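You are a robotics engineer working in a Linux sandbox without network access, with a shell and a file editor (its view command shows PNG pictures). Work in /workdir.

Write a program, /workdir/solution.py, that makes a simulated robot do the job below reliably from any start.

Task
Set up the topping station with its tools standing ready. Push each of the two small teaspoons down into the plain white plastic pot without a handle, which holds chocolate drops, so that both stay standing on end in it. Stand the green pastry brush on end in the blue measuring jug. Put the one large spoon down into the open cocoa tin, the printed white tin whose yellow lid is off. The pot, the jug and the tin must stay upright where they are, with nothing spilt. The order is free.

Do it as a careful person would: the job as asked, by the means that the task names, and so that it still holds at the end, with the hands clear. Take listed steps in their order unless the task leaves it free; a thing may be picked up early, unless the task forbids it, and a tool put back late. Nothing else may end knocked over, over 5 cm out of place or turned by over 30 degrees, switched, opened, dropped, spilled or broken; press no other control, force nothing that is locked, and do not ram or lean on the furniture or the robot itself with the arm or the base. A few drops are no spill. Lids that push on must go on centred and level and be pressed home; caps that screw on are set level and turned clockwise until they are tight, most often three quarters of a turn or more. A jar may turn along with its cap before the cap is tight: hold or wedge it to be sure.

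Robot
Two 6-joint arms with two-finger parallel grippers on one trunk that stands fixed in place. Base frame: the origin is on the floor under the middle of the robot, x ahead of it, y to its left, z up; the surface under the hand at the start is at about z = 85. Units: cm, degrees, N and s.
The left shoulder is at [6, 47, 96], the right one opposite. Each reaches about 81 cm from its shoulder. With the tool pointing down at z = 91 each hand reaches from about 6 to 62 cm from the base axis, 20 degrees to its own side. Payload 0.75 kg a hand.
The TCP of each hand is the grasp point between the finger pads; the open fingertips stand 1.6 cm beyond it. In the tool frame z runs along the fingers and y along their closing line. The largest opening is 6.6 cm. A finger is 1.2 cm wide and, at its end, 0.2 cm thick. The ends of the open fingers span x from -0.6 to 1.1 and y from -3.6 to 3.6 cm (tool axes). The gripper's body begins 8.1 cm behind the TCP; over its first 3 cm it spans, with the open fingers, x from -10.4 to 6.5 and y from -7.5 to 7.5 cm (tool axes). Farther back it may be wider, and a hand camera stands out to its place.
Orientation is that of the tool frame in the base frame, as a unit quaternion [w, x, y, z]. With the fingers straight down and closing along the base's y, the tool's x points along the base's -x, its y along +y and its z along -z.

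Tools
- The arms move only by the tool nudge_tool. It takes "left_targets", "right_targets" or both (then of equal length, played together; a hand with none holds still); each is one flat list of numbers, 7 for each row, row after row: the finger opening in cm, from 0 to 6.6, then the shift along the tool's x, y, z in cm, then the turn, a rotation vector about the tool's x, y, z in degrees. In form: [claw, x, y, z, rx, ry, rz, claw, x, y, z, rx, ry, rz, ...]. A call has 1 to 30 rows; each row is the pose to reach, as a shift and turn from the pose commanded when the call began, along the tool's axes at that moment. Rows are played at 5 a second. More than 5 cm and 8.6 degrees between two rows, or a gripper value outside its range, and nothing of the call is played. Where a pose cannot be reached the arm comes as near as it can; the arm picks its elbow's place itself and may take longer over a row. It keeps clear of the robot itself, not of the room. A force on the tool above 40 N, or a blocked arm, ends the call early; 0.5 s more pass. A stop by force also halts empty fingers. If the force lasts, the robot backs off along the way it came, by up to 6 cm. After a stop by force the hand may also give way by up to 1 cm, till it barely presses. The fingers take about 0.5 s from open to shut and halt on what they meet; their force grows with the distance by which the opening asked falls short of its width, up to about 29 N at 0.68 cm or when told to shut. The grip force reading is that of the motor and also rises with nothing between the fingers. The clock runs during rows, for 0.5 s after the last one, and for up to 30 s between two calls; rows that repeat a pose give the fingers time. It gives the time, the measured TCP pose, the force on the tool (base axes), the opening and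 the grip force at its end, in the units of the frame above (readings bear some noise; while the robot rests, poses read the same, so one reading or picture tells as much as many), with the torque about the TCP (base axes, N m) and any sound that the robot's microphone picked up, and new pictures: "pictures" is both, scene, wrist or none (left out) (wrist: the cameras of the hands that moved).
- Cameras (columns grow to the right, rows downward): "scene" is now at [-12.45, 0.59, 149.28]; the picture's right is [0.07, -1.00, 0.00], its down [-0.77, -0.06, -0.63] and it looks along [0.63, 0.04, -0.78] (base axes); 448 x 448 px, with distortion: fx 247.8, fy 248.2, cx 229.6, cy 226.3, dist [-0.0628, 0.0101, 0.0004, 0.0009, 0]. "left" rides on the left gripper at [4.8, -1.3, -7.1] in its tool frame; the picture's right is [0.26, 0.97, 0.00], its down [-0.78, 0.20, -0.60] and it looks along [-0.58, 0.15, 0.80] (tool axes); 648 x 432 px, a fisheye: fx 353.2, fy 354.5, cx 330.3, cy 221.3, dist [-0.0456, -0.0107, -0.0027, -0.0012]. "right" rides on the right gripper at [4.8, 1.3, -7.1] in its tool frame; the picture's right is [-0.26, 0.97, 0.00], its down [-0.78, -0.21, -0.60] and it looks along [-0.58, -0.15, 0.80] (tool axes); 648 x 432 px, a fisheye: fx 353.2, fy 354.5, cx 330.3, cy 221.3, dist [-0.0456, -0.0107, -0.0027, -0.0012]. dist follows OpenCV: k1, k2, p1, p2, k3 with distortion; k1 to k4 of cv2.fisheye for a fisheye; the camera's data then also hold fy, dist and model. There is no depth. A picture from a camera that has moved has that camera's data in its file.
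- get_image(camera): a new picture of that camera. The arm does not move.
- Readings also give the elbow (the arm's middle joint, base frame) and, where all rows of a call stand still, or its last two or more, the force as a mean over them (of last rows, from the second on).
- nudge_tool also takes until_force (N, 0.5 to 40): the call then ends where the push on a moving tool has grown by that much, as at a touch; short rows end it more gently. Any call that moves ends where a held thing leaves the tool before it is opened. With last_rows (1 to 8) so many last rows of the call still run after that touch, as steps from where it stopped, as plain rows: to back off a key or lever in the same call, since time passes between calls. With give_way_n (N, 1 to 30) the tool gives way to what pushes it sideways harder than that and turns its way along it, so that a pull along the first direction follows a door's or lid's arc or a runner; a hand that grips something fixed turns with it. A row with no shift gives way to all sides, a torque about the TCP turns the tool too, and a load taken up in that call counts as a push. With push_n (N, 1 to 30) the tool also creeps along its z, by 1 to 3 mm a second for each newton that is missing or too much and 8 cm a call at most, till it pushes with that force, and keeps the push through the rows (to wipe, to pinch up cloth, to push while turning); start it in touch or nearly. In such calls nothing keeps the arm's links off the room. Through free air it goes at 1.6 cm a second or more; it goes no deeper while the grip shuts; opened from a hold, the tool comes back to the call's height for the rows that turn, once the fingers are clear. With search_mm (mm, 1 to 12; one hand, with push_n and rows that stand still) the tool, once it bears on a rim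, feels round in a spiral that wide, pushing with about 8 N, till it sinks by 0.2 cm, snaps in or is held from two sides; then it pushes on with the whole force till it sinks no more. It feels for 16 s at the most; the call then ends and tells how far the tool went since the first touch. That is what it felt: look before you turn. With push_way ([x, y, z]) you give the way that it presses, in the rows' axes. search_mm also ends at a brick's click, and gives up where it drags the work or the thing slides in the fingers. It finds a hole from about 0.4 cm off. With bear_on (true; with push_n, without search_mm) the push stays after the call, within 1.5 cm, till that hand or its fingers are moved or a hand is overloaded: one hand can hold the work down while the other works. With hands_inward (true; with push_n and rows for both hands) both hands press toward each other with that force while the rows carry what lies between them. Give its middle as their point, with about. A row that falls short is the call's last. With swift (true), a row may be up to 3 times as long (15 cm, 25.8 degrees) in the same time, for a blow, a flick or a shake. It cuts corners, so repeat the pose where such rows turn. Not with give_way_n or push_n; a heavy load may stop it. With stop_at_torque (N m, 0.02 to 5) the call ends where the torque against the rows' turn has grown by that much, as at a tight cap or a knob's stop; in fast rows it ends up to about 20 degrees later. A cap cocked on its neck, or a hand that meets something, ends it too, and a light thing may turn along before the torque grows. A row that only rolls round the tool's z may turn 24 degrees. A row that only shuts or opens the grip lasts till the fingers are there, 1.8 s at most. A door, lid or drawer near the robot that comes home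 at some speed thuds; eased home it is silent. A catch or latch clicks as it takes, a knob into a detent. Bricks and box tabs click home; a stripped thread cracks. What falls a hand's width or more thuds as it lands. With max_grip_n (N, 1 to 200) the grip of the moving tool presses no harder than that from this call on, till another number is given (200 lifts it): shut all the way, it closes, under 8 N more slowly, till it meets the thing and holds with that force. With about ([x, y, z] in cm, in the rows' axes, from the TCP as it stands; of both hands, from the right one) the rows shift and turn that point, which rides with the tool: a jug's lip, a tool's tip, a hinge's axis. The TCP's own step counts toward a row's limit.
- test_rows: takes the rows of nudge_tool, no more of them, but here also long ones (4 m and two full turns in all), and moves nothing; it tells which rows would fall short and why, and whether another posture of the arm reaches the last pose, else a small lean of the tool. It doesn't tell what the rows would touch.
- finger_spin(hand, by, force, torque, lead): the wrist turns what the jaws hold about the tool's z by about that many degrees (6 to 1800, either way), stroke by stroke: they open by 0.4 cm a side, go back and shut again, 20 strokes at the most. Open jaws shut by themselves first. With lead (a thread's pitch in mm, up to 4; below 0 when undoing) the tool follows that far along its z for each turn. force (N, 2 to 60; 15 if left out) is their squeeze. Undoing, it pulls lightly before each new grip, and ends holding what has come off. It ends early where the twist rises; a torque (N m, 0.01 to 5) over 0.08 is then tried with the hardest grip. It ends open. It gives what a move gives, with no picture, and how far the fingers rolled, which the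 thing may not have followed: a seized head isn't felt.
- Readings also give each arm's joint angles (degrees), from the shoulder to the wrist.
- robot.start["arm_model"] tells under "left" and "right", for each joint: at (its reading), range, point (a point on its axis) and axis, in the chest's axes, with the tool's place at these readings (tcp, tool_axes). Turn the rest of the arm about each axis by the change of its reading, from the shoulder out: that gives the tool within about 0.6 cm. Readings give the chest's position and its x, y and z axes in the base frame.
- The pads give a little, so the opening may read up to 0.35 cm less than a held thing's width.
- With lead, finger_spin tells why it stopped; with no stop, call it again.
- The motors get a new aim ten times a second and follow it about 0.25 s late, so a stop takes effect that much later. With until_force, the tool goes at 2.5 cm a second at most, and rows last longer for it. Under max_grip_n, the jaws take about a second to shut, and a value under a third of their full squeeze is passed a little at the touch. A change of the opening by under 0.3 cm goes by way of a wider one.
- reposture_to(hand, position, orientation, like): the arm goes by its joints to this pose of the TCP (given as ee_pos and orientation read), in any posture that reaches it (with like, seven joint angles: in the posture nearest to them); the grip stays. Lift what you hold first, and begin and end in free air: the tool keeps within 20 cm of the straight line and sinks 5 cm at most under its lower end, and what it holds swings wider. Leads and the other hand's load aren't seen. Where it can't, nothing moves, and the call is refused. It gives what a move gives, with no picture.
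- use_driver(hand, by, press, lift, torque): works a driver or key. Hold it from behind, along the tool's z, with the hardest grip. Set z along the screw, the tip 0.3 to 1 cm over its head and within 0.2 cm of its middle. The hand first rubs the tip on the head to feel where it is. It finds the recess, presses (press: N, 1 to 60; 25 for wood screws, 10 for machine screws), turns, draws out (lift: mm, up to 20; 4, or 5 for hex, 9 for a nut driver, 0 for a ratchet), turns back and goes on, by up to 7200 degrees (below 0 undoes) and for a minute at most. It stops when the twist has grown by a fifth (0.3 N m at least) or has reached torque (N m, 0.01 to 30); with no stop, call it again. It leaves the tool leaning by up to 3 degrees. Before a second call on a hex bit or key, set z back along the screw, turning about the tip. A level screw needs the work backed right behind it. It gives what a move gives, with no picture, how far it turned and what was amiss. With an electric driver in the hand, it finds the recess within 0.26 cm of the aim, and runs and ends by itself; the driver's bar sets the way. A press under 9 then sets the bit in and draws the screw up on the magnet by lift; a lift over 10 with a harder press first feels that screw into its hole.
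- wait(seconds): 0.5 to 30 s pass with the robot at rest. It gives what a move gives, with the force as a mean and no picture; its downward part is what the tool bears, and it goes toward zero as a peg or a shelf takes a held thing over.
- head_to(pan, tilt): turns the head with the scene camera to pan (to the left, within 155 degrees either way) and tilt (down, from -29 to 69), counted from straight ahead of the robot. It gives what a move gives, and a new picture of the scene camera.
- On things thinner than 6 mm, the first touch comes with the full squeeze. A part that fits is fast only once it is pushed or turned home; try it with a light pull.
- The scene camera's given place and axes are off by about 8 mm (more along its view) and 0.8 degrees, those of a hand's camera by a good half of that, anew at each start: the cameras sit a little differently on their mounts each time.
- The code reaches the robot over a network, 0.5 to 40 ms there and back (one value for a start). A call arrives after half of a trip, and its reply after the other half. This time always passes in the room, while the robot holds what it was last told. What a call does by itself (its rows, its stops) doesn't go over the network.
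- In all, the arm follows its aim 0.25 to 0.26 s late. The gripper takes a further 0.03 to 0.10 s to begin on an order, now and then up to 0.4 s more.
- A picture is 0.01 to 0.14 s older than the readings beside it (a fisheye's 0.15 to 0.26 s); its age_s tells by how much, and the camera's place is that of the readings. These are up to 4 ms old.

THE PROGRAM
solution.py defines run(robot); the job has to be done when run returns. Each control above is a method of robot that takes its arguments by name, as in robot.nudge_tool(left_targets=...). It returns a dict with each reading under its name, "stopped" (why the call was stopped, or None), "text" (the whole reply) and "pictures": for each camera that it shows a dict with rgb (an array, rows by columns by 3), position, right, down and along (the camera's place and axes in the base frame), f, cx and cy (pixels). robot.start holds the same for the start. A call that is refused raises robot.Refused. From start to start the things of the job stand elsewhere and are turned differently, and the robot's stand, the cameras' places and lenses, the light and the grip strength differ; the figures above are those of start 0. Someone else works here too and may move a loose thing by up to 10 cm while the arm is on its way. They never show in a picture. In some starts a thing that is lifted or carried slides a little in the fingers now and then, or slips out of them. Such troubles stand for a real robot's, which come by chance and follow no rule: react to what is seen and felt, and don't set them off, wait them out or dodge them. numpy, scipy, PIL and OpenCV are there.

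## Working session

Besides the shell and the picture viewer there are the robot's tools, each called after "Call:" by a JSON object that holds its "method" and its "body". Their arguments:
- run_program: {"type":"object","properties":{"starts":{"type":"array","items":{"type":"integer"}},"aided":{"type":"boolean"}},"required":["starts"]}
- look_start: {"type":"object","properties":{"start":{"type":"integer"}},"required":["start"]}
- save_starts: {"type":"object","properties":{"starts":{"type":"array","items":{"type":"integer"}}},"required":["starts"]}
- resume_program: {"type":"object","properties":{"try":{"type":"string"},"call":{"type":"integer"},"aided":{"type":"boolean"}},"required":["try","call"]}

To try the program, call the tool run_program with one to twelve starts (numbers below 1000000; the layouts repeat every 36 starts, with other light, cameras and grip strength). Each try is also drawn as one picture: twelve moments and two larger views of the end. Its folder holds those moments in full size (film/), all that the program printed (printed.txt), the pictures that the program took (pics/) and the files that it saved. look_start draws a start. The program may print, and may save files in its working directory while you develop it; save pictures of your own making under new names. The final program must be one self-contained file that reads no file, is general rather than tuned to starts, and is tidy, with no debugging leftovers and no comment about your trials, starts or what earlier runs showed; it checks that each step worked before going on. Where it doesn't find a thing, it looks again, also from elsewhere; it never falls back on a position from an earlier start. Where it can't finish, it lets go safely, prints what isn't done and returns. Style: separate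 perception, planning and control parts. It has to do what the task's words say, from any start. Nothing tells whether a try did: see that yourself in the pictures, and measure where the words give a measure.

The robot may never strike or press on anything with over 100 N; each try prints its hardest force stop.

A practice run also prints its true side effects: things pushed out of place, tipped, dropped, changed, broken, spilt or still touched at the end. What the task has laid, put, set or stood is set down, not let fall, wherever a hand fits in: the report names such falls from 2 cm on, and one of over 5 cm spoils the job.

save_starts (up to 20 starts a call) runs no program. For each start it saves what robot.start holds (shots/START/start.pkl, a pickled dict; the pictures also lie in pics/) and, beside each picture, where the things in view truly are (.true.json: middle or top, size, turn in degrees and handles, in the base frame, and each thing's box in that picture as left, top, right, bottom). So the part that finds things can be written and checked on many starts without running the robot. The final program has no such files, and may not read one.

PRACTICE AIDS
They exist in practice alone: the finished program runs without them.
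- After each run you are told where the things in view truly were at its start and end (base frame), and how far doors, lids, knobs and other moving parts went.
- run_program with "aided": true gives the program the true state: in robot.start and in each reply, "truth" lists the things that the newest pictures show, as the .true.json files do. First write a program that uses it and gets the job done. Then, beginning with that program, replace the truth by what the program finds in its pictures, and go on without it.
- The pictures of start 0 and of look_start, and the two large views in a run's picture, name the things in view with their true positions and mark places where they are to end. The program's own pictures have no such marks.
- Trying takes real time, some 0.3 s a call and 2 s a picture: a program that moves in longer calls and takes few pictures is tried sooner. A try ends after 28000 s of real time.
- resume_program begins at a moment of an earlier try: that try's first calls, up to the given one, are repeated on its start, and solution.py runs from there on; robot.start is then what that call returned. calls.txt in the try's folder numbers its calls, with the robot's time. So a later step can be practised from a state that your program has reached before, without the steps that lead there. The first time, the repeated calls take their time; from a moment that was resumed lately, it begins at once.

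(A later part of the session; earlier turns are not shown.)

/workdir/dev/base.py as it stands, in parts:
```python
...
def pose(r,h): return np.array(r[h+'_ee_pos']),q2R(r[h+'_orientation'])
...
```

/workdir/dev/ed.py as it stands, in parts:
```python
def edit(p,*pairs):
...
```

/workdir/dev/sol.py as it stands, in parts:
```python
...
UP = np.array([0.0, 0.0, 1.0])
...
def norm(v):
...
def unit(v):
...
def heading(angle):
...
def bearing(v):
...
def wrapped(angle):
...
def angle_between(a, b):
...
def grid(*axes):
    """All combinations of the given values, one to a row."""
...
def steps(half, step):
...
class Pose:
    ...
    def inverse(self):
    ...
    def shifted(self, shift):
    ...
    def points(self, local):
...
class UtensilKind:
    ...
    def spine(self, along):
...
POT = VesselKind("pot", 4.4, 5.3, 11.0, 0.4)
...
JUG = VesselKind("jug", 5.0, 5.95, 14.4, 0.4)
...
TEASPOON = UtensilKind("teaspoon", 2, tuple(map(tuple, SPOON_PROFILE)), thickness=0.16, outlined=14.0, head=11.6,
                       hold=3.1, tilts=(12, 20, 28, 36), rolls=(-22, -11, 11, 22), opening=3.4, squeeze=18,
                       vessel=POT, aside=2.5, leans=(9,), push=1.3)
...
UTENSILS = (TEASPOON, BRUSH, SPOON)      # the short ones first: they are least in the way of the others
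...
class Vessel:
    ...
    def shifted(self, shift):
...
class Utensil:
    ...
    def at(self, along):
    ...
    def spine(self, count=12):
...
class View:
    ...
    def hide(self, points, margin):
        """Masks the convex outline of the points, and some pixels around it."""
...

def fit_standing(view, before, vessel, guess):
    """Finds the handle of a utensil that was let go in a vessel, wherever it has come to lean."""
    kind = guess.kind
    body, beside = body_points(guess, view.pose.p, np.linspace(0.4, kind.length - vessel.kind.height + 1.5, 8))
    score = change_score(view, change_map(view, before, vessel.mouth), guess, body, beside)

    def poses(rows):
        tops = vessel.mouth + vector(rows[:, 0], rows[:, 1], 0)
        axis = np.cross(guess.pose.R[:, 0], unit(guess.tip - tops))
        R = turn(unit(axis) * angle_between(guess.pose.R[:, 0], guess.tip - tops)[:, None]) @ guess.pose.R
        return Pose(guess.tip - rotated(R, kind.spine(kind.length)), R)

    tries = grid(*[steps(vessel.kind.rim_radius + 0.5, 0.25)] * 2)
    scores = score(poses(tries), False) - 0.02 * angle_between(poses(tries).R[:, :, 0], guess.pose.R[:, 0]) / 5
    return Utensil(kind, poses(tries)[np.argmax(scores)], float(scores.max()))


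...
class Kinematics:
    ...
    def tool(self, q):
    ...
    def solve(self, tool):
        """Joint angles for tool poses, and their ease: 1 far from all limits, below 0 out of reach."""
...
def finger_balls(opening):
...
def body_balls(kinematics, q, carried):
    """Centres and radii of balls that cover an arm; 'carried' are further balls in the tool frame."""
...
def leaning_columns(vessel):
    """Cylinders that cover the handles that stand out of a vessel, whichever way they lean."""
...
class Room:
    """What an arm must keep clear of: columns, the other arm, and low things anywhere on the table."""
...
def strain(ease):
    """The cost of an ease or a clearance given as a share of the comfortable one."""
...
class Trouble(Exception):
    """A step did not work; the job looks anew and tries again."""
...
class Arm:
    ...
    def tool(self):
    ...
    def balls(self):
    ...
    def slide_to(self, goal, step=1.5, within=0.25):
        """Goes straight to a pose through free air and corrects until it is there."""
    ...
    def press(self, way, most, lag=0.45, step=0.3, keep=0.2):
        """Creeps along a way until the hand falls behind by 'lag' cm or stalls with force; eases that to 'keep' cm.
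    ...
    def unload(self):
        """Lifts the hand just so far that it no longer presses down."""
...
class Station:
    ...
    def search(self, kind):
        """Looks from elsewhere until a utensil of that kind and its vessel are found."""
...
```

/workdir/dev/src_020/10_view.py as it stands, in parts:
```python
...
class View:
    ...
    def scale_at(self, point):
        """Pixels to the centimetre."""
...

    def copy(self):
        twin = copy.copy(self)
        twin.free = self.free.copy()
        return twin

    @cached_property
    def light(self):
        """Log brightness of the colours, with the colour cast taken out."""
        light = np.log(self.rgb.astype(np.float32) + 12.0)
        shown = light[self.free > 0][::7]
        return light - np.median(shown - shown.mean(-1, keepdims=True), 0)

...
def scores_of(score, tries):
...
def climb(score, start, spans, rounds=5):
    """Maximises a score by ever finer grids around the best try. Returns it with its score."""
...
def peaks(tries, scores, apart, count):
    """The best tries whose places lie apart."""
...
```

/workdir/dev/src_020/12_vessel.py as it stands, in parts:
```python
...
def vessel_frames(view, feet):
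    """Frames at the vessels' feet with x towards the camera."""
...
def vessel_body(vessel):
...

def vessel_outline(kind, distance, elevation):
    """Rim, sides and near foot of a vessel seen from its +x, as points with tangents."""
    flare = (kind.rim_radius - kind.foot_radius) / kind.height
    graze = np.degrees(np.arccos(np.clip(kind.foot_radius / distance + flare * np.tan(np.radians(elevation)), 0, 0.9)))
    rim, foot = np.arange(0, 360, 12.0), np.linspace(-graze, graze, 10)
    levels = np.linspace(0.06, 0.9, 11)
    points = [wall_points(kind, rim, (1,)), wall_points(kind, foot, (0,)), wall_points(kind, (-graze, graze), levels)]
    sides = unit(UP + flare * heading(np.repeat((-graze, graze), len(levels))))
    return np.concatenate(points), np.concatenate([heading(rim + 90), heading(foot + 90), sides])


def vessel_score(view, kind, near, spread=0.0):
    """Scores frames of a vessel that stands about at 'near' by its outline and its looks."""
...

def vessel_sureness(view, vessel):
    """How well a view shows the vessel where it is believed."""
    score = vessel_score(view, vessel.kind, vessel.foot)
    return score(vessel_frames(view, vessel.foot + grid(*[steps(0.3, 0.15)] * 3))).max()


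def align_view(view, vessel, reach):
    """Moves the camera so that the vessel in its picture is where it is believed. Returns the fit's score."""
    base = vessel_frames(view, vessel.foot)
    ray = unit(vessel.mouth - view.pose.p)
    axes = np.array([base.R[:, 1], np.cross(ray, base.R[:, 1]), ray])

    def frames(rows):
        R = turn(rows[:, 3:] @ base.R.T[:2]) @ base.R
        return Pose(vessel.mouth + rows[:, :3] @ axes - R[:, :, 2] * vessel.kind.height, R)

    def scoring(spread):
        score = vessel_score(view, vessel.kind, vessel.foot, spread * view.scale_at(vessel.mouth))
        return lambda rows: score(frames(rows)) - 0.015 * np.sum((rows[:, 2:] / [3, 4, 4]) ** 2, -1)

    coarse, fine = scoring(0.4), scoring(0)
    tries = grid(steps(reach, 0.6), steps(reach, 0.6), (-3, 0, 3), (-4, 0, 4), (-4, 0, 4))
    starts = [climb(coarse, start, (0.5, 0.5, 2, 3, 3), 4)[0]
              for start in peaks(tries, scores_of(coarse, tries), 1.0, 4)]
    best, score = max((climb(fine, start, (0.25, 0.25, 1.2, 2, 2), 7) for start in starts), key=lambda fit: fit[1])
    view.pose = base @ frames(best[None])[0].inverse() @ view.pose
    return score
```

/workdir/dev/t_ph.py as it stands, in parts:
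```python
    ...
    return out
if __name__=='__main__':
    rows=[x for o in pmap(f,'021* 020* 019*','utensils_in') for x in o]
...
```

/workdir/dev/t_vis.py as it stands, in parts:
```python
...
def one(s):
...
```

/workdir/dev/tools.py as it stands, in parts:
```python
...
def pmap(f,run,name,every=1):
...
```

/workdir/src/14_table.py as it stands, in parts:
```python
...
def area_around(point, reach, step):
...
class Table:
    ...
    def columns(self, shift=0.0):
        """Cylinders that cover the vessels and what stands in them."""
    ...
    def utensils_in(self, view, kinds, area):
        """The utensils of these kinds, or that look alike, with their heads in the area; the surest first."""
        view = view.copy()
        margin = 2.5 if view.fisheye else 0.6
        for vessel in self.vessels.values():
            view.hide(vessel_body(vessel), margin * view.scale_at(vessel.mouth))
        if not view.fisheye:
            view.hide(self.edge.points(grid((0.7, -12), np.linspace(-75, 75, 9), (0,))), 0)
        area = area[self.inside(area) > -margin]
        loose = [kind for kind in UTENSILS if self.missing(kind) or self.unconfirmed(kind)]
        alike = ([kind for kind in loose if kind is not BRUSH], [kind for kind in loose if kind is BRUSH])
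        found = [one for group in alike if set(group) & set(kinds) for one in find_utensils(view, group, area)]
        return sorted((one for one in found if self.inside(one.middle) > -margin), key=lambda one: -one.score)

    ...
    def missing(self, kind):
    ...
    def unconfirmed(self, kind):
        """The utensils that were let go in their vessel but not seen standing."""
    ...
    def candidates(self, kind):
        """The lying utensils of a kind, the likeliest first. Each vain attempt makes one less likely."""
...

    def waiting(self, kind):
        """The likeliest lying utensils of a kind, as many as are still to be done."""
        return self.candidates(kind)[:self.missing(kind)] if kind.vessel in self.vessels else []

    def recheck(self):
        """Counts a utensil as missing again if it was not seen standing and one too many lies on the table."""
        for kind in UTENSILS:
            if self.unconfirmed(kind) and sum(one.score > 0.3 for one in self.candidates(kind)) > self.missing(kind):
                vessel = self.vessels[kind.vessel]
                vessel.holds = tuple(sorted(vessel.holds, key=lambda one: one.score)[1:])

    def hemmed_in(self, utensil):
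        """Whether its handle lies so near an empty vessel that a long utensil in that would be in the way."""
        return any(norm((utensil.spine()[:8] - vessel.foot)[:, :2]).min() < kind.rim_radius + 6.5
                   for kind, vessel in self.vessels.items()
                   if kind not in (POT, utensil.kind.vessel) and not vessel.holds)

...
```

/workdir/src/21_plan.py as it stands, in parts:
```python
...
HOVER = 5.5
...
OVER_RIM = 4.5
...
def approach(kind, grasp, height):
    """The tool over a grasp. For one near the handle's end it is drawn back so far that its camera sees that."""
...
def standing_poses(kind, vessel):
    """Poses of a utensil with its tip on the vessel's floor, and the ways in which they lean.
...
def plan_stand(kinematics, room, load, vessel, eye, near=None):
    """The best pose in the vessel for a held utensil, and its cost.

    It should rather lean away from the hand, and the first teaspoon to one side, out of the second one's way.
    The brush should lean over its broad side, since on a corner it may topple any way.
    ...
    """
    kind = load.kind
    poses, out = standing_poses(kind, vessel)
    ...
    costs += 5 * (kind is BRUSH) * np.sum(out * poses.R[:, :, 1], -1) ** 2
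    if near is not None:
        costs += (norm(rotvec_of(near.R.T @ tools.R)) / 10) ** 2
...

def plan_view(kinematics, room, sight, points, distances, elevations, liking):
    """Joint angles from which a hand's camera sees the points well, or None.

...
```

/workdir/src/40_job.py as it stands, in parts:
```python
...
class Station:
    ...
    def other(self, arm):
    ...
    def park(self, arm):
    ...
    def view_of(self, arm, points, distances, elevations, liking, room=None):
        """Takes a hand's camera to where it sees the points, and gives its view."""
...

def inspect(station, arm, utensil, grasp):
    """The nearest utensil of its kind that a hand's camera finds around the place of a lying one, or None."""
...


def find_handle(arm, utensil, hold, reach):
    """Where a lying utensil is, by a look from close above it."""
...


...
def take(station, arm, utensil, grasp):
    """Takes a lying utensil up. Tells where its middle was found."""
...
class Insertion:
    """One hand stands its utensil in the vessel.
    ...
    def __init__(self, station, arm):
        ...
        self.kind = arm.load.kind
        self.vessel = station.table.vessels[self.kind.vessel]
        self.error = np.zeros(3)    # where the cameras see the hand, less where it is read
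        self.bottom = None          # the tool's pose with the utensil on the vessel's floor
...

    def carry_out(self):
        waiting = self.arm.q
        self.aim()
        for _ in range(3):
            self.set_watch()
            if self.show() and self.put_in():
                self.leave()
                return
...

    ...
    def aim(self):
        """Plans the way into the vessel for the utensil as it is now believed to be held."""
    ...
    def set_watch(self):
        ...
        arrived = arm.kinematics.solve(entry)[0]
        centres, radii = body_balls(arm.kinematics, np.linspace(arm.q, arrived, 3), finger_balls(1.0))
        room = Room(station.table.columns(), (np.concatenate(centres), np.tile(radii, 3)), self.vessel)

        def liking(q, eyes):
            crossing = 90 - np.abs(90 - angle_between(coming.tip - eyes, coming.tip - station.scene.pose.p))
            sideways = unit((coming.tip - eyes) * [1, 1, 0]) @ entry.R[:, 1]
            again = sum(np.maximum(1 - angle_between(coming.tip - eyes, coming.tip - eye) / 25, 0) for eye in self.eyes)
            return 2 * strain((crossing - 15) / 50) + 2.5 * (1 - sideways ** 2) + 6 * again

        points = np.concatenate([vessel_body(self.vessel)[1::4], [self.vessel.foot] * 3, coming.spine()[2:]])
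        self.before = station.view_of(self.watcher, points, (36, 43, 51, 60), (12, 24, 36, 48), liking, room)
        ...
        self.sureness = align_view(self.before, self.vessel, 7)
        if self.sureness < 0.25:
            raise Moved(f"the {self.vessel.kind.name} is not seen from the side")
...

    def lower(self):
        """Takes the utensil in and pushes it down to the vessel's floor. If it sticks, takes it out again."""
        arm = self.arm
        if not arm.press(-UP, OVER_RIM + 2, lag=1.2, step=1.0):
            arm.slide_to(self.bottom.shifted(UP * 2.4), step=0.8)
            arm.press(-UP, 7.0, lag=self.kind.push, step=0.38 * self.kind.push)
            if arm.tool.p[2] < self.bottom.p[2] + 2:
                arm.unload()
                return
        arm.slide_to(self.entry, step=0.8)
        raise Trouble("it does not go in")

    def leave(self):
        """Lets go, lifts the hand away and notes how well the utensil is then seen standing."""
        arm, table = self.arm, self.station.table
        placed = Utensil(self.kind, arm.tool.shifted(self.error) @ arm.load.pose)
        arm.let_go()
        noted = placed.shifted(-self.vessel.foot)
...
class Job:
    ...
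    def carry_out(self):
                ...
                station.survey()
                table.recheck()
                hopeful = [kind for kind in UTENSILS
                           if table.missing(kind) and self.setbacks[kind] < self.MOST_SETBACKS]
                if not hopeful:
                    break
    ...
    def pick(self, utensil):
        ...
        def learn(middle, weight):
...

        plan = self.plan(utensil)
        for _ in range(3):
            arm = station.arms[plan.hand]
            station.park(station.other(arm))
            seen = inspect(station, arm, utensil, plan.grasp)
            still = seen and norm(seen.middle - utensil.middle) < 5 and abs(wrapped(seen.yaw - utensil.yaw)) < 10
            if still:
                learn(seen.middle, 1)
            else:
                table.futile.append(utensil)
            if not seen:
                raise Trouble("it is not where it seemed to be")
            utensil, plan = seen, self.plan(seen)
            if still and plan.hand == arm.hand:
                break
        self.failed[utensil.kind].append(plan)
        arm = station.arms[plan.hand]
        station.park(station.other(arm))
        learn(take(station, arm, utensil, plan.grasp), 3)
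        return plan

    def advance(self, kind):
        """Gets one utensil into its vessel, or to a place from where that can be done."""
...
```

```bash
cd /workdir && cat > dev/e_022.py <<'E'
from ed import edit
edit('src/10_view.py',
 ('''    def copy(self):
        twin = copy.copy(self)
        twin.free = self.free.copy()
        return twin
''','''    def copy(self):
        twin = copy.copy(self)
        twin.free = self.free.copy()
        return twin

    def without_blue(self):
        blue = cv2.dilate(self.blue, np.ones((5, 5))) > 0.4
        twin = self.copy()
        twin.free[blue] = 0
        return twin
'''))
edit('src/12_vessel.py',
 ('''def vessel_outline(kind,''','''def vessel_crown(vessel):
    """Points around the handles that may stand out of a vessel."""
    rings = [(x, y, top) + radius * heading(np.arange(0, 360, 30)) for x, y, radius, _, top in leaning_columns(vessel)]
    return np.concatenate([vessel_body(vessel)[1::2], *rings])


def vessel_outline(kind,'''),
 (('def vessel_sureness','    base = vessel_frames(view, vessel.foot)'),'''def close_score(view, vessel, spread=0.0):
    """Scores frames of a known vessel in a close view, in which the jug may hide a part of it."""
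    view = view if vessel.kind is JUG else view.without_blue()
    return vessel_score(view, vessel.kind, vessel.foot, spread * view.scale_at(vessel.mouth))


def vessel_sureness(view, vessel):
    """How well a close view shows the vessel where it is believed."""
    return close_score(view, vessel)(vessel_frames(view, vessel.foot + grid(*[steps(0.3, 0.15)] * 3))).max()


def align_view(view, vessel, reach):
    """Moves the camera so that the vessel in its picture is where it is believed. Returns the fit's score."""
'''),
 ('score = vessel_score(view, vessel.kind, vessel.foot, spread * view.scale_at(vessel.mouth))\n        return lambda','score = close_score(view, vessel, spread)\n        return lambda'),
 (('    coarse, fine = scoring(0.4), scoring(0)\n','    best, score = max((climb(fine'),'''    coarse, medium, fine = scoring(0.4), scoring(0.15), scoring(0)
    tries = grid(steps(reach, 0.6), steps(reach, 0.6), (-3, 0, 3), (-4, 0, 4), (-4, 0, 4))
    starts = peaks(tries, scores_of(coarse, tries), 1.0, 4)
    for score in (coarse, medium):
        starts = [climb(score, start, (0.45, 0.45, 2, 3, 3), 4)[0] for start in starts]
'''))
E
cd dev && python e_022.py && cat t_end.py && timeout 200 python t_end.py '0[12]*' | tail -70
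```

```text
from tools import *
for d in sorted(glob.glob(f'/workdir/runs/{sys.argv[1]}')):
    try: L=pickle.load(open(d+'/log.pkl','rb'))['log']
    except FileNotFoundError: continue
    S={}
    for n,k,r in L:
        T=r.get('truth') or []
        if not r.get('pictures'): continue
        for kind,nm in((POT,'teaspoon'),(TIN,'spoon'),(JUG,'pastry brush')):
            v=[t for t in T if t['name'].endswith(kind.name)]
            if not v: continue
            foot=np.array([*v[0]['centre'][:2],85])-(1.5*heading(v[0]['yaw']) if kind is JUG else 0)
            for t in T:
                c=np.array(t['centre'])-foot
                if t['name']==nm and 4<c[2]<12 and norm(c[:2])<6:
                    key=next((k for k in S if k[0]==nm and (nm!='teaspoon' or abs(wrapped(k[1]-bearing(c)))<25)),(nm,round(bearing(c))))
                    lo,hi=t['foot_top_z']; S[key]=f"{nm[:3]}@{bearing(c):.0f} r{norm(c[:2]):.1f} foot{lo-85:.1f} top{hi-85:.1f} t{t['tilt']}"
    print(d[-11:],' | '.join(S.values()))
/010_start0 tea@-162 r3.6 foot0.0 top14.0 t104 | tea@144 r3.4 foot-0.1 top14.2 t84
010_start27 tea@-177 r3.5 foot-0.1 top13.1 t118 | pas@59 r3.5 foot0.2 top20.4 t70 | tea@-23 r2.8 foot0.0 top13.6 t69 | tea@-178 r3.4 foot-0.1 top13.0 t118
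/010_start3 tea@95 r1.2 foot0.9 top12.8 t51 | tea@-135 r0.4 foot0.2 top14.5 t96 | tea@-51 r0.6 foot0.7 top12.4 t50 | pas@22 r1.7 foot0.1 top18.4 t58
010_start35 tea@111 r1.9 foot0.0 top12.4 t125 | tea@-29 r2.1 foot-0.2 top13.3 t70 | pas@-133 r1.7 foot0.1 top18.5 t122
/012_start0 tea@-174 r3.8 foot0.1 top14.2 t106 | tea@-32 r3.2 foot0.1 top14.0 t71 | tea@144 r3.2 foot-0.1 top14.1 t81 | spo@-90 r1.2 foot0.4 top19.4 t84 | pas@67 r4.1 foot0.3 top21.1 t79
012_start13 tea@27 r3.6 foot0.0 top14.1 t75 | tea@102 r3.3 foot0.1 top14.0 t73
012_start27 tea@178 r3.6 foot0.1 top14.0 t108 | tea@125 r4.0 foot0.3 top14.1 t108 | tea@157 r3.4 foot0.2 top13.3 t118 | spo@-87 r2.2 foot0.1 top18.8 t73 | pas@41 r4.5 foot0.3 top21.2 t83
012_start32 tea@105 r3.5 foot0.0 top14.3 t80 | tea@-6 r3.6 foot0.2 top14.4 t79 | spo@-61 r2.1 foot0.0 top18.6 t72 | pas@44 r4.2 foot0.2 top21.0 t77
013_start38 pas@65 r1.7 foot0.1 top18.5 t58 | spo@-62 r1.9 foot0.0 top18.5 t70 | tea@163 r4.1 foot0.9 top14.7 t108
013_start39 pas@-65 r2.3 foot0.0 top19.2 t119 | spo@-77 r2.3 foot0.0 top18.7 t73 | tea@68 r3.2 foot0.2 top14.2 t74 | tea@-142 r4.2 foot0.5 top14.4 t106
013_start41 tea@177 r3.4 foot0.2 top13.4 t117 | tea@134 r3.7 foot0.4 top13.9 t112 | pas@-89 r4.0 foot0.2 top21.0 t103 | spo@159 r0.9 foot0.4 top19.5 t93
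013_start49 pas@51 r3.5 foot0.2 top20.5 t72 | spo@58 r1.5 foot-0.2 top18.5 t70 | tea@88 r3.8 foot0.2 top14.2 t78 | tea@-13 r3.6 foot0.3 top14.3 t75
013_start51 pas@60 r4.1 foot0.2 top20.5 t72 | spo@128 r1.6 foot-0.3 top18.7 t74 | tea@-153 r3.8 foot0.9 top14.3 t114 | tea@121 r4.2 foot1.2 top15.1 t108
013_start58 pas@-13 r1.7 foot0.1 top18.4 t58 | spo@-99 r2.0 foot-0.1 top18.8 t74 | tea@50 r3.8 foot0.2 top14.2 t78
013_start64 pas@68 r1.6 foot0.1 top18.5 t58 | spo@70 r2.0 foot-0.1 top19.1 t91 | tea@-129 r3.5 foot0.7 top14.9 t94 | tea@142 r4.1 foot1.4 top14.8 t114
013_start67 pas@3 r3.9 foot0.3 top21.1 t79 | spo@-80 r1.1 foot0.4 top19.4 t82 | tea@87 r3.4 foot0.1 top14.4 t94
17_start103 pas@42 r4.5 foot0.3 top21.3 t84 | spo@-93 r2.1 foot0.0 top18.6 t72 | tea@82 r3.7 foot0.2 top14.4 t91 | tea@169 r3.8 foot0.3 top14.4 t104
017_start40 pas@-156 r1.7 foot0.1 top18.5 t122 | spo@-99 r1.8 foot-0.2 top18.8 t74 | tea@-87 r3.4 foot0.1 top14.3 t77 | tea@168 r4.2 foot0.5 top14.4 t106
017_start50 pas@45 r1.7 foot0.1 top18.5 t58 | spo@-73 r1.7 foot-0.2 top18.3 t68 | tea@-79 r3.8 foot0.2 top14.5 t83 | tea@163 r4.1 foot0.6 top14.2 t110
017_start74 pas@-122 r2.4 foot-0.1 top18.6 t122 | spo@-111 r2.2 foot0.0 top18.8 t74 | tea@161 r4.2 foot0.6 top14.4 t108 | tea@-94 r4.1 foot0.7 top14.9 t84
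018_start40 pas@-164 r3.9 foot0.2 top20.9 t105
018_start43 pas@-120 r4.0 foot0.3 top21.2 t100
018_start45 pas@-143 r4.0 foot0.2 top21.0 t104
018_start47 pas@140 r4.3 foot0.2 top20.7 t107
018_start50 pas@-154 r4.1 foot0.3 top21.2 t99
018_start74 pas@37 r4.3 foot0.3 top21.1 t80
19_start102 pas@-139 r4.2 foot0.3 top21.1 t101 | spo@-66 r2.0 foot0.0 top18.5 t71 | tea@-143 r3.8 foot0.2 top13.7 t114 | tea@-97 r4.0 foot0.7 top14.8 t105
19_start105 pas@19 r3.8 foot0.2 top20.7 t73 | tea@83 r3.5 foot-0.1 top14.0 t103 | tea@-63 r3.6 foot0.3 top14.6 t84 | spo@-70 r2.3 foot0.2 top19.5 t101
019_start73 pas@46 r4.4 foot0.3 top21.3 t83 | spo@-71 r2.1 foot0.0 top18.6 t72 | tea@-178 r3.4 foot0.2 top14.3 t89 | tea@-12 r3.8 foot0.4 top14.4 t78
019_start78 pas@37 r4.4 foot0.3 top21.2 t82 | spo@-103 r1.7 foot-0.1 top18.3 t69 | tea@27 r1.3 foot-0.1 top13.0 t99 | tea@-28 r1.9 foot-0.1 top12.8 t119 | tea@169 r4.1 foot0.5 top14.4 t107
019_start80 pas@-128 r4.4 foot0.3 top21.2 t100 | spo@-62 r1.5 foot-0.1 top18.0 t66 | tea@-149 r1.2 foot0.1 top11.6 t132 | tea@134 r3.6 foot1.2 top13.8 t122
019_start82 pas@-127 r4.1 foot0.2 top21.0 t102 | spo@-19 r1.8 foot-0.2 top18.7 t72 | tea@-128 r3.9 foot0.4 top14.4 t106
019_start84 pas@-126 r4.1 foot0.2 top21.0 t102 | spo@-27 r2.2 foot0.0 top18.7 t73 | tea@-153 r3.0 foot0.3 top12.8 t124 | tea@-76 r4.1 foot0.9 top14.8 t80
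019_start88 pas@-142 r4.4 foot0.3 top21.2 t98 | spo@-67 r2.3 foot0.0 top18.7 t73 | tea@-139 r4.1 foot0.2 top14.1 t107 | tea@-64 r3.7 foot0.5 top14.7 t95
019_start90 pas@71 r4.4 foot0.3 top21.2 t81 | spo@-74 r1.9 foot-0.1 top18.4 t70 | tea@-130 r4.2 foot0.3 top14.1 t108 | tea@160 r3.5 foot0.0 top14.3 t98
019_start95 pas@-128 r3.5 foot0.2 top20.6 t109 | spo@-71 r2.1 foot0.0 top18.6 t72 | tea@26 r3.2 foot0.1 top13.9 t72 | tea@-175 r3.7 foot0.5 top13.9 t113
020_start17 pas@22 r4.1 foot0.3 top21.1 t80 | spo@-86 r1.6 foot-0.2 top18.3 t69 | tea@166 r4.1 foot0.3 top14.4 t104 | tea@-53 r3.9 foot0.3 top14.5 t80
020_start19 pas@65 r4.3 foot0.3 top21.2 t81 | spo@118 r2.1 foot-0.1 top19.1 t78 | tea@-140 r3.1 foot-0.1 top13.8 t70 | tea@-124 r2.7 foot-0.1 top13.2 t64 | tea@86 r2.8 foot0.2 top12.8 t124
020_start20 pas@29 r4.3 foot0.3 top21.2 t81 | spo@-55 r2.1 foot-0.1 top18.8 t74 | tea@123 r3.0 foot0.1 top14.1 t73 | tea@-35 r3.7 foot0.5 top14.4 t75
020_start25 pas@-106 r4.4 foot0.3 top21.3 t97 | spo@-66 r1.7 foot-0.3 top18.9 t85 | tea@56 r4.1 foot0.6 top14.9 t100
020_start26 pas@-149 r4.1 foot0.3 top21.1 t100 | spo@-171 r1.8 foot0.1 top19.5 t97 | tea@113 r4.0 foot0.1 top14.2 t105 | tea@-10 r3.6 foot0.1 top14.3 t100
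020_start29 pas@-173 r1.9 foot0.0 top18.7 t121 | tea@145 r3.9 foot0.2 top14.4 t92 | tea@-131 r2.9 foot0.5 top12.6 t127
21_start106 tea@112 r2.7 foot0.2 top13.3 t63 | spo@-8 r0.7 foot0.3 top19.5 t83
21_start114 tea@-174 r4.0 foot0.4 top14.3 t107 | tea@-127 r3.6 foot0.4 top13.6 t117 | pas@80 r4.3 foot0.3 top21.2 t81 | spo@-83 r0.8 foot0.3 top19.3 t79
021_start19 tea@86 r4.0 foot0.4 top13.9 t114 | tea@34 r3.7 foot0.1 top14.4 t83 | pas@49 r4.2 foot0.3 top21.2 t81 | spo@-172 r2.1 foot0.1 top19.5 t97
021_start25 tea@102 r3.4 foot0.3 top13.8 t114 | tea@-77 r3.5 foot0.1 top14.4 t85 | pas@-114 r4.4 foot0.3 top21.2 t98 | spo@-52 r1.6 foot0.2 top19.4 t81
021_start28 tea@-177 r3.3 foot0.0 top12.9 t122 | tea@152 r3.6 foot0.3 top14.1 t106 | pas@-127 r4.2 foot0.3 top21.2 t99 | spo@-39 r1.4 foot0.0 top19.2 t77
021_start29 tea@130 r3.4 foot0.2 top14.4 t80 | tea@-135 r3.8 foot0.1 top14.3 t104 | pas@47 r4.1 foot0.2 top20.9 t77 | spo@107 r1.4 foot0.6 top19.5 t99
```

```bash
cd /workdir && cat > dev/t_lean.py <<'E'
from tools import *
import re
def f(tag,a,r,T):
    v,b,ves,g=a
    if g.kind is not TEASPOON: return None
    run,i=tag.split(':'); L=[l for l in open(f'/workdir/runs/{run}/trace.txt') if 'lowered' in l and int(l[1:l.index(']')])<int(i)]
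    dz=float(re.search(r'lowered \[(.*?)\]',L[-1])[1].split()[2]) if L else 9
    op=re.search(r'open ([\d.]+)',L[-1])[1] if L else ''
    vt=[t for t in T if t['name'].endswith('pot')]; 
    if not vt: return None
    foot=np.array([*vt[0]['centre'][:2],85]); m=g.middle-ves.foot
    ts=[t for t in T if t['name']=='teaspoon' and t['centre'][2]>88]
    if not ts: return f'{tag} no truth'
    t=min(ts,key=lambda t:norm(np.array(t['centre'])-foot-m)); c=np.array(t['centre'])-foot
    tip=g.tip-ves.foot; out=unit(tip*[1,1,0]); face=g.pose.R[:,2]
    ax=unit(g.at(0)-g.tip)
    return f"{tag:18s} n{len(ves.holds)} dz{dz:5.1f} open {op} tip r{norm(tip[:2]):.1f} z{tip[2]:.1f} lean_out {np.degrees(np.arcsin(ax@out)):.0f} face.out {face@out:5.2f} t0 {angle_between(face,UP):.0f} -> t{t['tilt']} r{norm(c[:2]):.1f} cz{c[2]:.1f} dbear {wrapped(bearing(c)-bearing(out)):.0f} h{t['foot_top_z'][1]-t['foot_top_z'][0]:.1f} seen {r.score:.2f} lean {angle_between(r.pose.R[:,0],-UP):.0f}"
if __name__=='__main__':
    for x in pmap(f,'021* 020* 019* 017*','fit_standing'): print(x)
E
cd dev && OMP_NUM_THREADS=1 timeout 570 python t_lean.py; python - <<'E'
import json
T=json.load(open('/workdir/shots/0/pics/000_scene.true.json'))
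for t in T['things']:
    if 'pot' in t['name'] or 'spoon' in t['name'] or 'drop' in t['name']: print(t)
print({k:v for k,v in T.items() if k!='things'})
E
```

```text
{'name': 'teaspoon', 'centre': [33.9, -4.0, 85.7], 'size': [14.0, 2.9, 1.4], 'yaw': 9.0, 'tilt': 0, 'foot_top_z': [85.0, 86.4], 'handles': [[32.0, -4.3, 85.7]], 'box': [251, 218, 262, 256]}
{'name': 'chocolate drop pot', 'centre': [63.0, -5.4, 90.5], 'size': [11.0, 10.7, 11.0], 'yaw': 132.0, 'tilt': 0, 'foot_top_z': [85.0, 96.0], 'box': [249, 144, 281, 185]}
{'name': 'teaspoon', 'centre': [32.2, 5.4, 85.7], 'size': [14.0, 2.9, 1.4], 'yaw': 17.0, 'tilt': 0, 'foot_top_z': [85.0, 86.4], 'handles': [[30.4, 4.8, 85.7]], 'box': [219, 221, 233, 258]}
{'name': 'spoon', 'centre': [30.7, 32.0, 85.9], 'size': [18.9, 3.9, 1.8], 'yaw': -141.0, 'tilt': 0, 'foot_top_z': [85.0, 86.8], 'handles': [[32.7, 33.7, 85.8]], 'box': [131, 218, 156, 258]}
{'time_s': 0.0}multiprocessing.pool.RemoteTraceback: 
"""
Traceback (most recent call last):
  File "/workdir/dev/tools.py", line 55, in _job
    r=f(*x)
  File "/workdir/dev/t_lean.py", line 7, in f
    dz=float(re.search(r'lowered \[(.*?)\]',L[-1])[1].split()[2]) if L else 9
             ~~~~~~~~~~~~~~~~~~~~~~~~~~~~~~~~~~~~~^^^
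TypeError: 'NoneType' object is not subscriptable
"""

The above exception was the direct cause of the following exception:

Traceback (most recent call last):
  File "/workdir/dev/t_lean.py", line 19, in <module>
    for x in pmap(f,'021* 020* 019* 017*','fit_standing'): print(x)
             ~~~~^^^^^^^^^^^^^^^^^^^^^^^^^^^^^^^^^^^^^^^^
  File "/workdir/dev/tools.py", line 62, in pmap
    with Pool(2,maxtasksperchild=1) as p: return [x for o in p.map(_job,[(d,name,f,every) for d in ds],1) for x in o]
                                                             ~~~~~^^^^^^^^^^^^^^^^^^^^^^^^^^^^^^^^^^^^^^^
TypeError: 'NoneType' object is not subscriptable
```

```bash
cd /workdir/dev && grep -h lowered ../runs/017_start40/trace.txt | head -2; sed -i "s/'021\* 020\* 019\* 017\*'/'021* 020* 019*'/" t_lean.py && OMP_NUM_THREADS=1 timeout 570 python t_lean.py
```

```text
[74]    lowered True [-0.3  0.6 -0.7] open 2.18 error [-1.5  1.7  0.2]
[132]    lowered True [-0.2 -0.3 -0.2] open 0.94 error [ 0.4 -0.9 -0.3]multiprocessing.pool.RemoteTraceback: 
"""
Traceback (most recent call last):
  File "/workdir/dev/tools.py", line 55, in _job
    r=f(*x)
  File "/workdir/dev/t_lean.py", line 7, in f
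    dz=float(re.search(r'lowered \[(.*?)\]',L[-1])[1].split()[2]) if L else 9
             ~~~~~~~~~~~~~~~~~~~~~~~~~~~~~~~~~~~~~^^^
TypeError: 'NoneType' object is not subscriptable
"""

The above exception was the direct cause of the following exception:

Traceback (most recent call last):
  File "/workdir/dev/t_lean.py", line 19, in <module>
    for x in pmap(f,'021* 020* 019*','fit_standing'): print(x)
             ~~~~^^^^^^^^^^^^^^^^^^^^^^^^^^^^^^^^^^^
  File "/workdir/dev/tools.py", line 62, in pmap
    with Pool(2,maxtasksperchild=1) as p: return [x for o in p.map(_job,[(d,name,f,every) for d in ds],1) for x in o]
                                                             ~~~~~^^^^^^^^^^^^^^^^^^^^^^^^^^^^^^^^^^^^^^^
TypeError: 'NoneType' object is not subscriptable
```

```bash
cd /workdir/dev && sed -i "s/r'lowered \\\\\[/r'lowered.*?\\\\[/" t_lean.py && grep lowered t_lean.py | tail -1 | cut -c1-90 && OMP_NUM_THREADS=1 timeout 570 python t_lean.py 2>&1 | tail -60
```

```text
    dz=float(re.search(r'lowered.*?\[(.*?)\]',L[-1])[1].split()[2]) if L else 9
021_start106:131   n1 dz  1.0 open 0.12 tip r2.1 z1.4 lean_out 8 face.out  0.59 t0 98 -> t73 r3.1 cz7.2 dbear -42 h14.1 seen 0.29 lean 28
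021_start114:96    n1 dz -0.3 open 0.73 tip r2.3 z0.2 lean_out 10 face.out  0.80 t0 103 -> t108 r4.0 cz7.4 dbear 19 h14.0 seen 0.10 lean 13
021_start114:202   n2 dz  0.1 open 0.77 tip r2.2 z0.5 lean_out 9 face.out  0.31 t0 99 -> t117 r3.6 cz7.0 dbear -39 h13.2 seen 0.33 lean 26
021_start19:105    n1 dz  9.0 open  tip r2.0 z0.1 lean_out 10 face.out  0.36 t0 100 -> t108 r3.9 cz7.4 dbear -12 h13.9 seen 0.27 lean 6
021_start19:194    n2 dz -0.4 open 0.16 tip r2.4 z0.0 lean_out 8 face.out -0.32 t0 89 -> t84 r3.9 cz7.3 dbear -1 h14.3 seen 0.10 lean 9
021_start25:61     n1 dz  1.1 open 0.73 tip r1.8 z1.6 lean_out 10 face.out  0.47 t0 100 -> t110 r3.4 cz7.5 dbear 14 h13.8 seen 0.16 lean 16
021_start25:121    n2 dz -0.2 open 0.75 tip r2.6 z0.2 lean_out 8 face.out -0.62 t0 91 -> t85 r3.5 cz7.3 dbear 5 h14.3 seen 0.26 lean 17
021_start28:97     n1 dz  0.7 open 0.71 tip r2.3 z1.1 lean_out 9 face.out  0.71 t0 103 -> t114 r3.9 cz7.2 dbear -15 h13.3 seen 0.47 lean 21
021_start28:213    n2 dz -0.3 open 0.73 tip r2.0 z0.1 lean_out 10 face.out  0.97 t0 104 -> t106 r3.6 cz7.2 dbear 10 h13.8 seen 0.25 lean 19
021_start29:74     n1 dz  0.9 open 0.73 tip r2.1 z1.3 lean_out 9 face.out -0.05 t0 94 -> t83 r3.5 cz7.5 dbear -7 h14.3 seen 0.34 lean 10
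021_start29:129    n2 dz  0.5 open 0.76 tip r2.0 z0.9 lean_out 9 face.out  0.38 t0 100 -> t105 r3.9 cz7.3 dbear -25 h14.2 seen 0.41 lean 32
020_start17:183    n1 dz  0.5 open 0.77 tip r2.2 z1.0 lean_out 10 face.out  0.88 t0 103 -> t104 r4.1 cz7.4 dbear -2 h14.1 seen 0.27 lean 19
020_start17:239    n2 dz  0.1 open 0.77 tip r2.4 z0.5 lean_out 8 face.out -0.17 t0 95 -> t81 r3.8 cz7.4 dbear 14 h14.2 seen 0.32 lean 15
020_start19:279    n1 dz -0.3 open 0.75 tip r1.9 z0.1 lean_out 9 face.out  0.42 t0 100 -> t79 r3.4 cz7.0 dbear 21 h14.2 seen 0.10 lean 13
020_start19:455    n2 dz  1.3 open 0.77 tip r2.2 z1.8 lean_out 9 face.out -0.28 t0 96 -> t124 r2.8 cz6.5 dbear 39 h12.6 seen 0.22 lean 15
020_start20:169    n1 dz  0.2 open 0.75 tip r1.6 z0.6 lean_out 8 face.out -0.01 t0 94 -> t78 r3.2 cz7.2 dbear -12 h14.2 seen 0.34 lean 11
020_start20:234    n2 dz  1.0 open 0.77 tip r2.4 z1.4 lean_out 8 face.out -0.51 t0 91 -> t75 r3.7 cz7.5 dbear 20 h13.9 seen 0.35 lean 11
020_start25:232    n1 dz  0.7 open 0.73 tip r1.8 z1.1 lean_out 10 face.out  0.36 t0 100 -> t100 r4.1 cz7.8 dbear 3 h14.2 seen 0.47 lean 25
020_start26:174    n1 dz  0.3 open 1.0 tip r2.4 z0.6 lean_out 8 face.out -0.02 t0 95 -> t105 r3.9 cz7.1 dbear -20 h14.1 seen 0.30 lean 9
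020_start26:230    n2 dz  0.2 open 0.16 tip r2.5 z0.6 lean_out 9 face.out -0.91 t0 87 -> t100 r3.6 cz7.2 dbear 10 h14.2 seen 0.38 lean 12
020_start29:298    n1 dz  0.5 open 0.17 tip r2.1 z0.9 lean_out 10 face.out  0.40 t0 99 -> t89 r4.2 cz7.4 dbear 4 h14.3 seen 0.41 lean 23
020_start29:359    n2 dz  1.8 open 0.76 tip r2.2 z2.2 lean_out 9 face.out -0.48 t0 90 -> t127 r2.9 cz6.7 dbear -73 h12.1 seen 0.68 lean 38
019_start102:226   n1 dz -0.8 open 0.76 tip r2.3 z-0.4 lean_out 8 face.out  0.39 t0 99 -> t113 r3.9 cz6.9 dbear 43 h13.5 seen 0.32 lean 19
019_start102:282   n2 dz -0.5 open 0.76 tip r2.1 z-0.1 lean_out 10 face.out  0.81 t0 103 -> t105 r3.9 cz7.8 dbear -2 h14.1 seen 0.22 lean 18
019_start105:195   n1 dz  0.1 open 0.14 tip r2.4 z0.5 lean_out 9 face.out -0.00 t0 94 -> t107 r3.7 cz7.1 dbear -18 h14.0 seen 0.39 lean 13
019_start105:250   n2 dz  0.4 open 0.73 tip r2.3 z0.8 lean_out 8 face.out -0.50 t0 90 -> t86 r3.8 cz7.8 dbear -6 h14.3 seen 0.28 lean 9
019_start73:202    n1 dz -0.1 open 0.13 tip r1.9 z0.3 lean_out 9 face.out  0.32 t0 99 -> t100 r3.6 cz7.3 dbear 25 h14.3 seen 0.21 lean 16
019_start73:295    n2 dz  0.4 open 0.73 tip r2.6 z0.8 lean_out 8 face.out -0.91 t0 88 -> t78 r3.8 cz7.4 dbear -1 h14.0 seen 0.44 lean 32
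019_start78:277    n1 dz  0.9 open 0.76 tip r2.0 z1.4 lean_out 10 face.out  0.79 t0 103 -> t107 r4.1 cz7.5 dbear -19 h13.9 seen 0.21 lean 6
019_start80:184    n1 dz  1.6 open 0.72 tip r2.3 z2.0 lean_out 9 face.out  0.81 t0 103 -> t108 r3.9 cz7.9 dbear -6 h14.0 seen 0.27 lean 21
019_start80:377    n2 dz  1.7 open 0.68 tip r2.2 z2.2 lean_out 9 face.out  0.27 t0 100 -> t122 r3.6 cz7.5 dbear 22 h12.6 seen 0.31 lean 29
019_start82:215    n1 dz  0.5 open 0.75 tip r2.0 z0.9 lean_out 9 face.out  0.69 t0 103 -> t106 r3.9 cz7.4 dbear -12 h14.1 seen 0.51 lean 20
019_start84:258    n1 dz -0.1 open 0.78 tip r2.2 z0.3 lean_out 8 face.out -0.28 t0 95 -> t119 r3.5 cz7.0 dbear 50 h13.1 seen 0.29 lean 24
019_start84:310    n2 dz  0.6 open 0.74 tip r2.5 z1.0 lean_out 8 face.out -0.82 t0 87 -> t80 r4.1 cz7.8 dbear 18 h13.9 seen 0.26 lean 9
019_start88:199    n1 dz  1.2 open 0.74 tip r2.2 z1.6 lean_out 9 face.out  0.83 t0 102 -> t108 r4.1 cz7.3 dbear 17 h13.9 seen 0.44 lean 20
019_start88:296    n2 dz  1.3 open 0.72 tip r2.3 z1.7 lean_out 9 face.out  0.32 t0 100 -> t95 r3.7 cz7.6 dbear -5 h14.2 seen 0.44 lean 17
019_start90:239    n1 dz  1.0 open 0.15 tip r2.2 z1.4 lean_out 10 face.out  0.86 t0 103 -> t108 r4.3 cz7.7 dbear 11 h13.8 seen 0.45 lean 20
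019_start90:354    n2 dz  0.2 open 0.15 tip r1.8 z0.6 lean_out 9 face.out  0.57 t0 97 -> t98 r3.5 cz7.1 dbear 11 h14.3 seen 0.44 lean 19
019_start95:232    n1 dz -1.2 open 0.73 tip r2.3 z-0.8 lean_out 9 face.out -0.43 t0 90 -> t73 r3.4 cz7.0 dbear -59 h13.9 seen 0.38 lean 14
019_start95:336    n2 dz -0.2 open 0.7 tip r2.4 z0.2 lean_out 10 face.out  0.96 t0 104 -> t113 r3.7 cz7.2 dbear 15 h13.5 seen 0.25 lean 17
```

```bash
cd /workdir && cat > dev/e_022b.py <<'E'
from ed import edit
edit('src/14_table.py',
 ('''        if not view.fisheye:
            view.hide(self.edge.points(grid((0.7, -12), np.linspace(-75, 75, 9), (0,))), 0)
''','''        if not view.fisheye:
            view.hide(self.edge.points(grid((0.7, -12), np.linspace(-75, 75, 9), (0,))), 0)
            for vessel in self.vessels.values():
                view.hide(vessel_crown(vessel), 0)
'''),
 (('    def waiting(self, kind):','    def hemmed_in'),'''    def waiting(self, kind):
        """The likeliest lying utensils of a kind: as many as are missing, or a stray one if any is unconfirmed."""
        found = self.candidates(kind) if kind.vessel in self.vessels else []
        if self.missing(kind):
            return found[:self.missing(kind)]
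        return [one for one in found[:1] if one.score > 0.3 and self.unconfirmed(kind)]

    def note_lying(self, kind):
        """One of that kind surely lies on the table. If all count as placed, the least sure one has fallen out."""
        if not self.missing(kind):
            vessel = self.vessels[kind.vessel]
            vessel.holds = tuple(sorted(vessel.holds, key=lambda one: one.score)[1:])

'''))
edit('src/21_plan.py',
 (('    It should rather lean away from the hand','    if near is not None'),'''    It should rather lean away from the hand, and the first teaspoon a little to one side, to leave room.
    In a wide vessel it should lean over its broad side, since on a corner it may topple any way.
    The hand should not hide it from the eye, and should rather stay near the given pose.
    """
    kind = load.kind
    poses, out = standing_poses(kind, vessel)
    tools = poses @ load.pose.inverse()
    best = 50 if kind is TEASPOON and not vessel.holds else 0
    off = np.abs(wrapped(bearing(out) - bearing(vessel.foot - kinematics.shoulder)))
    sideways = np.sum(out * poses.R[:, :, 1], -1)
    costs = ((off - best) / (70 if best else 200)) ** 2 + 5 * (kind.aside > 0) * sideways ** 2 * (
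        sideways ** 2 if kind is TEASPOON else 1)
'''),
 ('''def plan_view(kinematics''','''def repetition(point, eyes, earlier):
    """The cost of looking at a point from much the same side as before."""
    return sum(6 * np.maximum(1 - angle_between(point - eyes, point - eye) / 25, 0) for eye in earlier)


def plan_view(kinematics'''))
edit('src/40_job.py',
 (('def inspect(','def find_handle'),'''def same_place(one, other):
    return norm(one.middle - other.middle) < 5 and abs(wrapped(one.yaw - other.yaw)) < 10


def inspect(station, arm, utensil, grasp):
    """The nearest utensil of its kind that a hand's camera surely finds around the place of a lying one, or None."""
    over = arm.kinematics.solve(utensil.pose @ approach(utensil.kind, grasp, HOVER))[0]
    earlier = []

    def liking(q, eyes):
        return norm((q - over) * [2, 1, 1, 0.7, 1, 0.5]) / 25 + repetition(utensil.middle, eyes, earlier)

    def sure(one):
        return one.score > 0.35 or same_place(one, utensil) and min(one.score, utensil.score) > 0.25

    for _ in range(2):
        view = station.view_of(arm, utensil.spine(), (27, 33), (55, 70, 85), liking)
        found = station.table.utensils_in(view, [utensil.kind], area_around(utensil.middle, 16, 0.4))
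        found = [one for one in found if one.kind is utensil.kind and sure(one)]
        if found:
            return min(found, key=lambda one: norm(one.middle - utensil.middle))
        earlier.append(view.pose.p)
    return None


'''),
 ('''        self.vessel = station.table.vessels[self.kind.vessel]
        self.error''','''        self.vessel = None
        self.error'''),
 ('''        waiting = self.arm.q
        self.aim()
''','''        waiting = self.arm.q
        self.vessel, self.entry, self.shown = self.station.table.vessels[self.kind.vessel], None, []
        self.aim()
'''),
 (('        centres, radii = body_balls(arm.kinematics, np.linspace(arm.q','        def liking(q, eyes):\n            crossing'),
 '''        stages = [arm.balls()] + [body_balls(arm.kinematics, q, finger_balls(1.0))
                                  for q in ((arm.q + arrived) / 2, arrived)]
        room = Room(station.table.columns(), tuple(map(np.concatenate, zip(*stages))), self.vessel)

'''),
 (('            again = sum(','        points = np.concatenate([vessel_body(self.vessel)[1::4]'),
 '''            return 2 * strain((crossing - 15) / 50) + 2.5 * (1 - sideways ** 2) + repetition(coming.tip, eyes, self.eyes)

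'''),
 ('if self.sureness < 0.25:','if self.sureness < 0.33:'),
 (('    def lower(self):','    def leave(self):'),'''    def lower(self):
        """Takes the utensil in and pushes it down to the vessel's floor. If it sticks, takes it out again."""
        arm = self.arm
        if not arm.press(-UP, OVER_RIM + 2, lag=1.2, step=1.0):
            for aside in (0, 0.5, -0.5):    # a tip that stops on top of a drop tries again beside it
                arm.slide_to(self.bottom.shifted(UP * 2.6 + aside * self.bottom.R[:, 1]), step=0.8)
                arm.press(-UP, 7.0, lag=self.kind.push, step=0.38 * self.kind.push)
                height = arm.tool.p[2] - self.bottom.p[2]
                if height < 1 or height > 2.4 or self.vessel.kind is not POT:
                    break
            if height < 2:
                arm.unload()
                return
        arm.slide_to(self.entry, step=0.8)
        raise Trouble("it does not go in")

'''),
 ('''                table.recheck()
                hopeful = [kind for kind in UTENSILS
                           if table.missing(kind) and self.setbacks[kind] < self.MOST_SETBACKS]
''','''                hopeful = [kind for kind in UTENSILS
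                           if (table.missing(kind) or table.waiting(kind)) and self.setbacks[kind] < self.MOST_SETBACKS]
'''),
 (('        plan = self.plan(utensil)\n        for _ in range(3):','    def advance('),'''        plan = self.plan(utensil)
        for _ in range(4):
            arm = station.arms[plan.hand]
            station.park(station.other(arm))
            seen = inspect(station, arm, utensil, plan.grasp)
            still = seen and same_place(seen, utensil)
            if still:
                learn(seen.middle, 1)
                table.note_lying(seen.kind)
            else:
                table.futile.append(utensil)
            if not seen:
                raise Trouble("it is not where it seemed to be")
            utensil, plan = seen, self.plan(seen, plan)
            if still and plan.hand == arm.hand:
                self.failed[utensil.kind].append(plan)
                learn(take(station, arm, utensil, plan.grasp), 3)
                return plan
        raise Trouble("it does not lie still")

'''),
 ('''        for _ in range(3):
            try:
                Insertion(station, arm).carry_out()
''','''        insertion = Insertion(station, arm)
        for _ in range(4):
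            try:
                insertion.carry_out()
'''))
E
cd dev && python e_022b.py && cat t_vis.py
```

```text
from t_ord2 import *
def one(s):
    K,T,U,V,eye=setup(s); out=f'{s:2d}'
    T.lying=list(U)
    for k in UTENSILS[:1]+UTENSILS:
        us=[u for u in T.lying if u.kind is k]
        if not us: out+='   ?'; continue
        u=us[0]; t=time.time(); p=plan(K,T,u,eye); t=time.time()-t; T.lying.remove(u); R=rooms_of(K,T)
        if p is None: out+=' NONE'; continue
        gs=[(p.hand,p.grasp)] if not p.relay else [(h,grasp_pose(k,k.hold,sd,t)) for h in HANDS for sd in (1,-1) for t in k.tilts]
        (pose,c),h,g=min(((plan_stand(K[h],R[h],Utensil(k,g.inverse()),T.vessels[k.vessel],eye),h,g) for h,g in gs),key=lambda x:x[0][1])
        load=Utensil(k,g.inverse()); tool=pose@g; e=tool.shifted(entry_shift(V[k.vessel],tool.point(load.tip))); q,ease=K[h].solve(e)
        gap=sight_gaps(*body_balls(K[h],q,finger_balls(.8)),eye,e.points(load.front())).min()
        V[k.vessel].holds+=(Utensil(k,pose).shifted(-V[k.vessel].foot),)
        out+=f' | {k.name[0]} {show(p)}({c:3.1f} g{gap:4.1f} e{ease:.1f})'
    return out+f' {t:.1f}s'
if __name__=='__main__':
    with Pool(2) as p:
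        for o in p.imap(one,list(map(int,sys.argv[1:])) or range(36)): print(o,flush=True)
```

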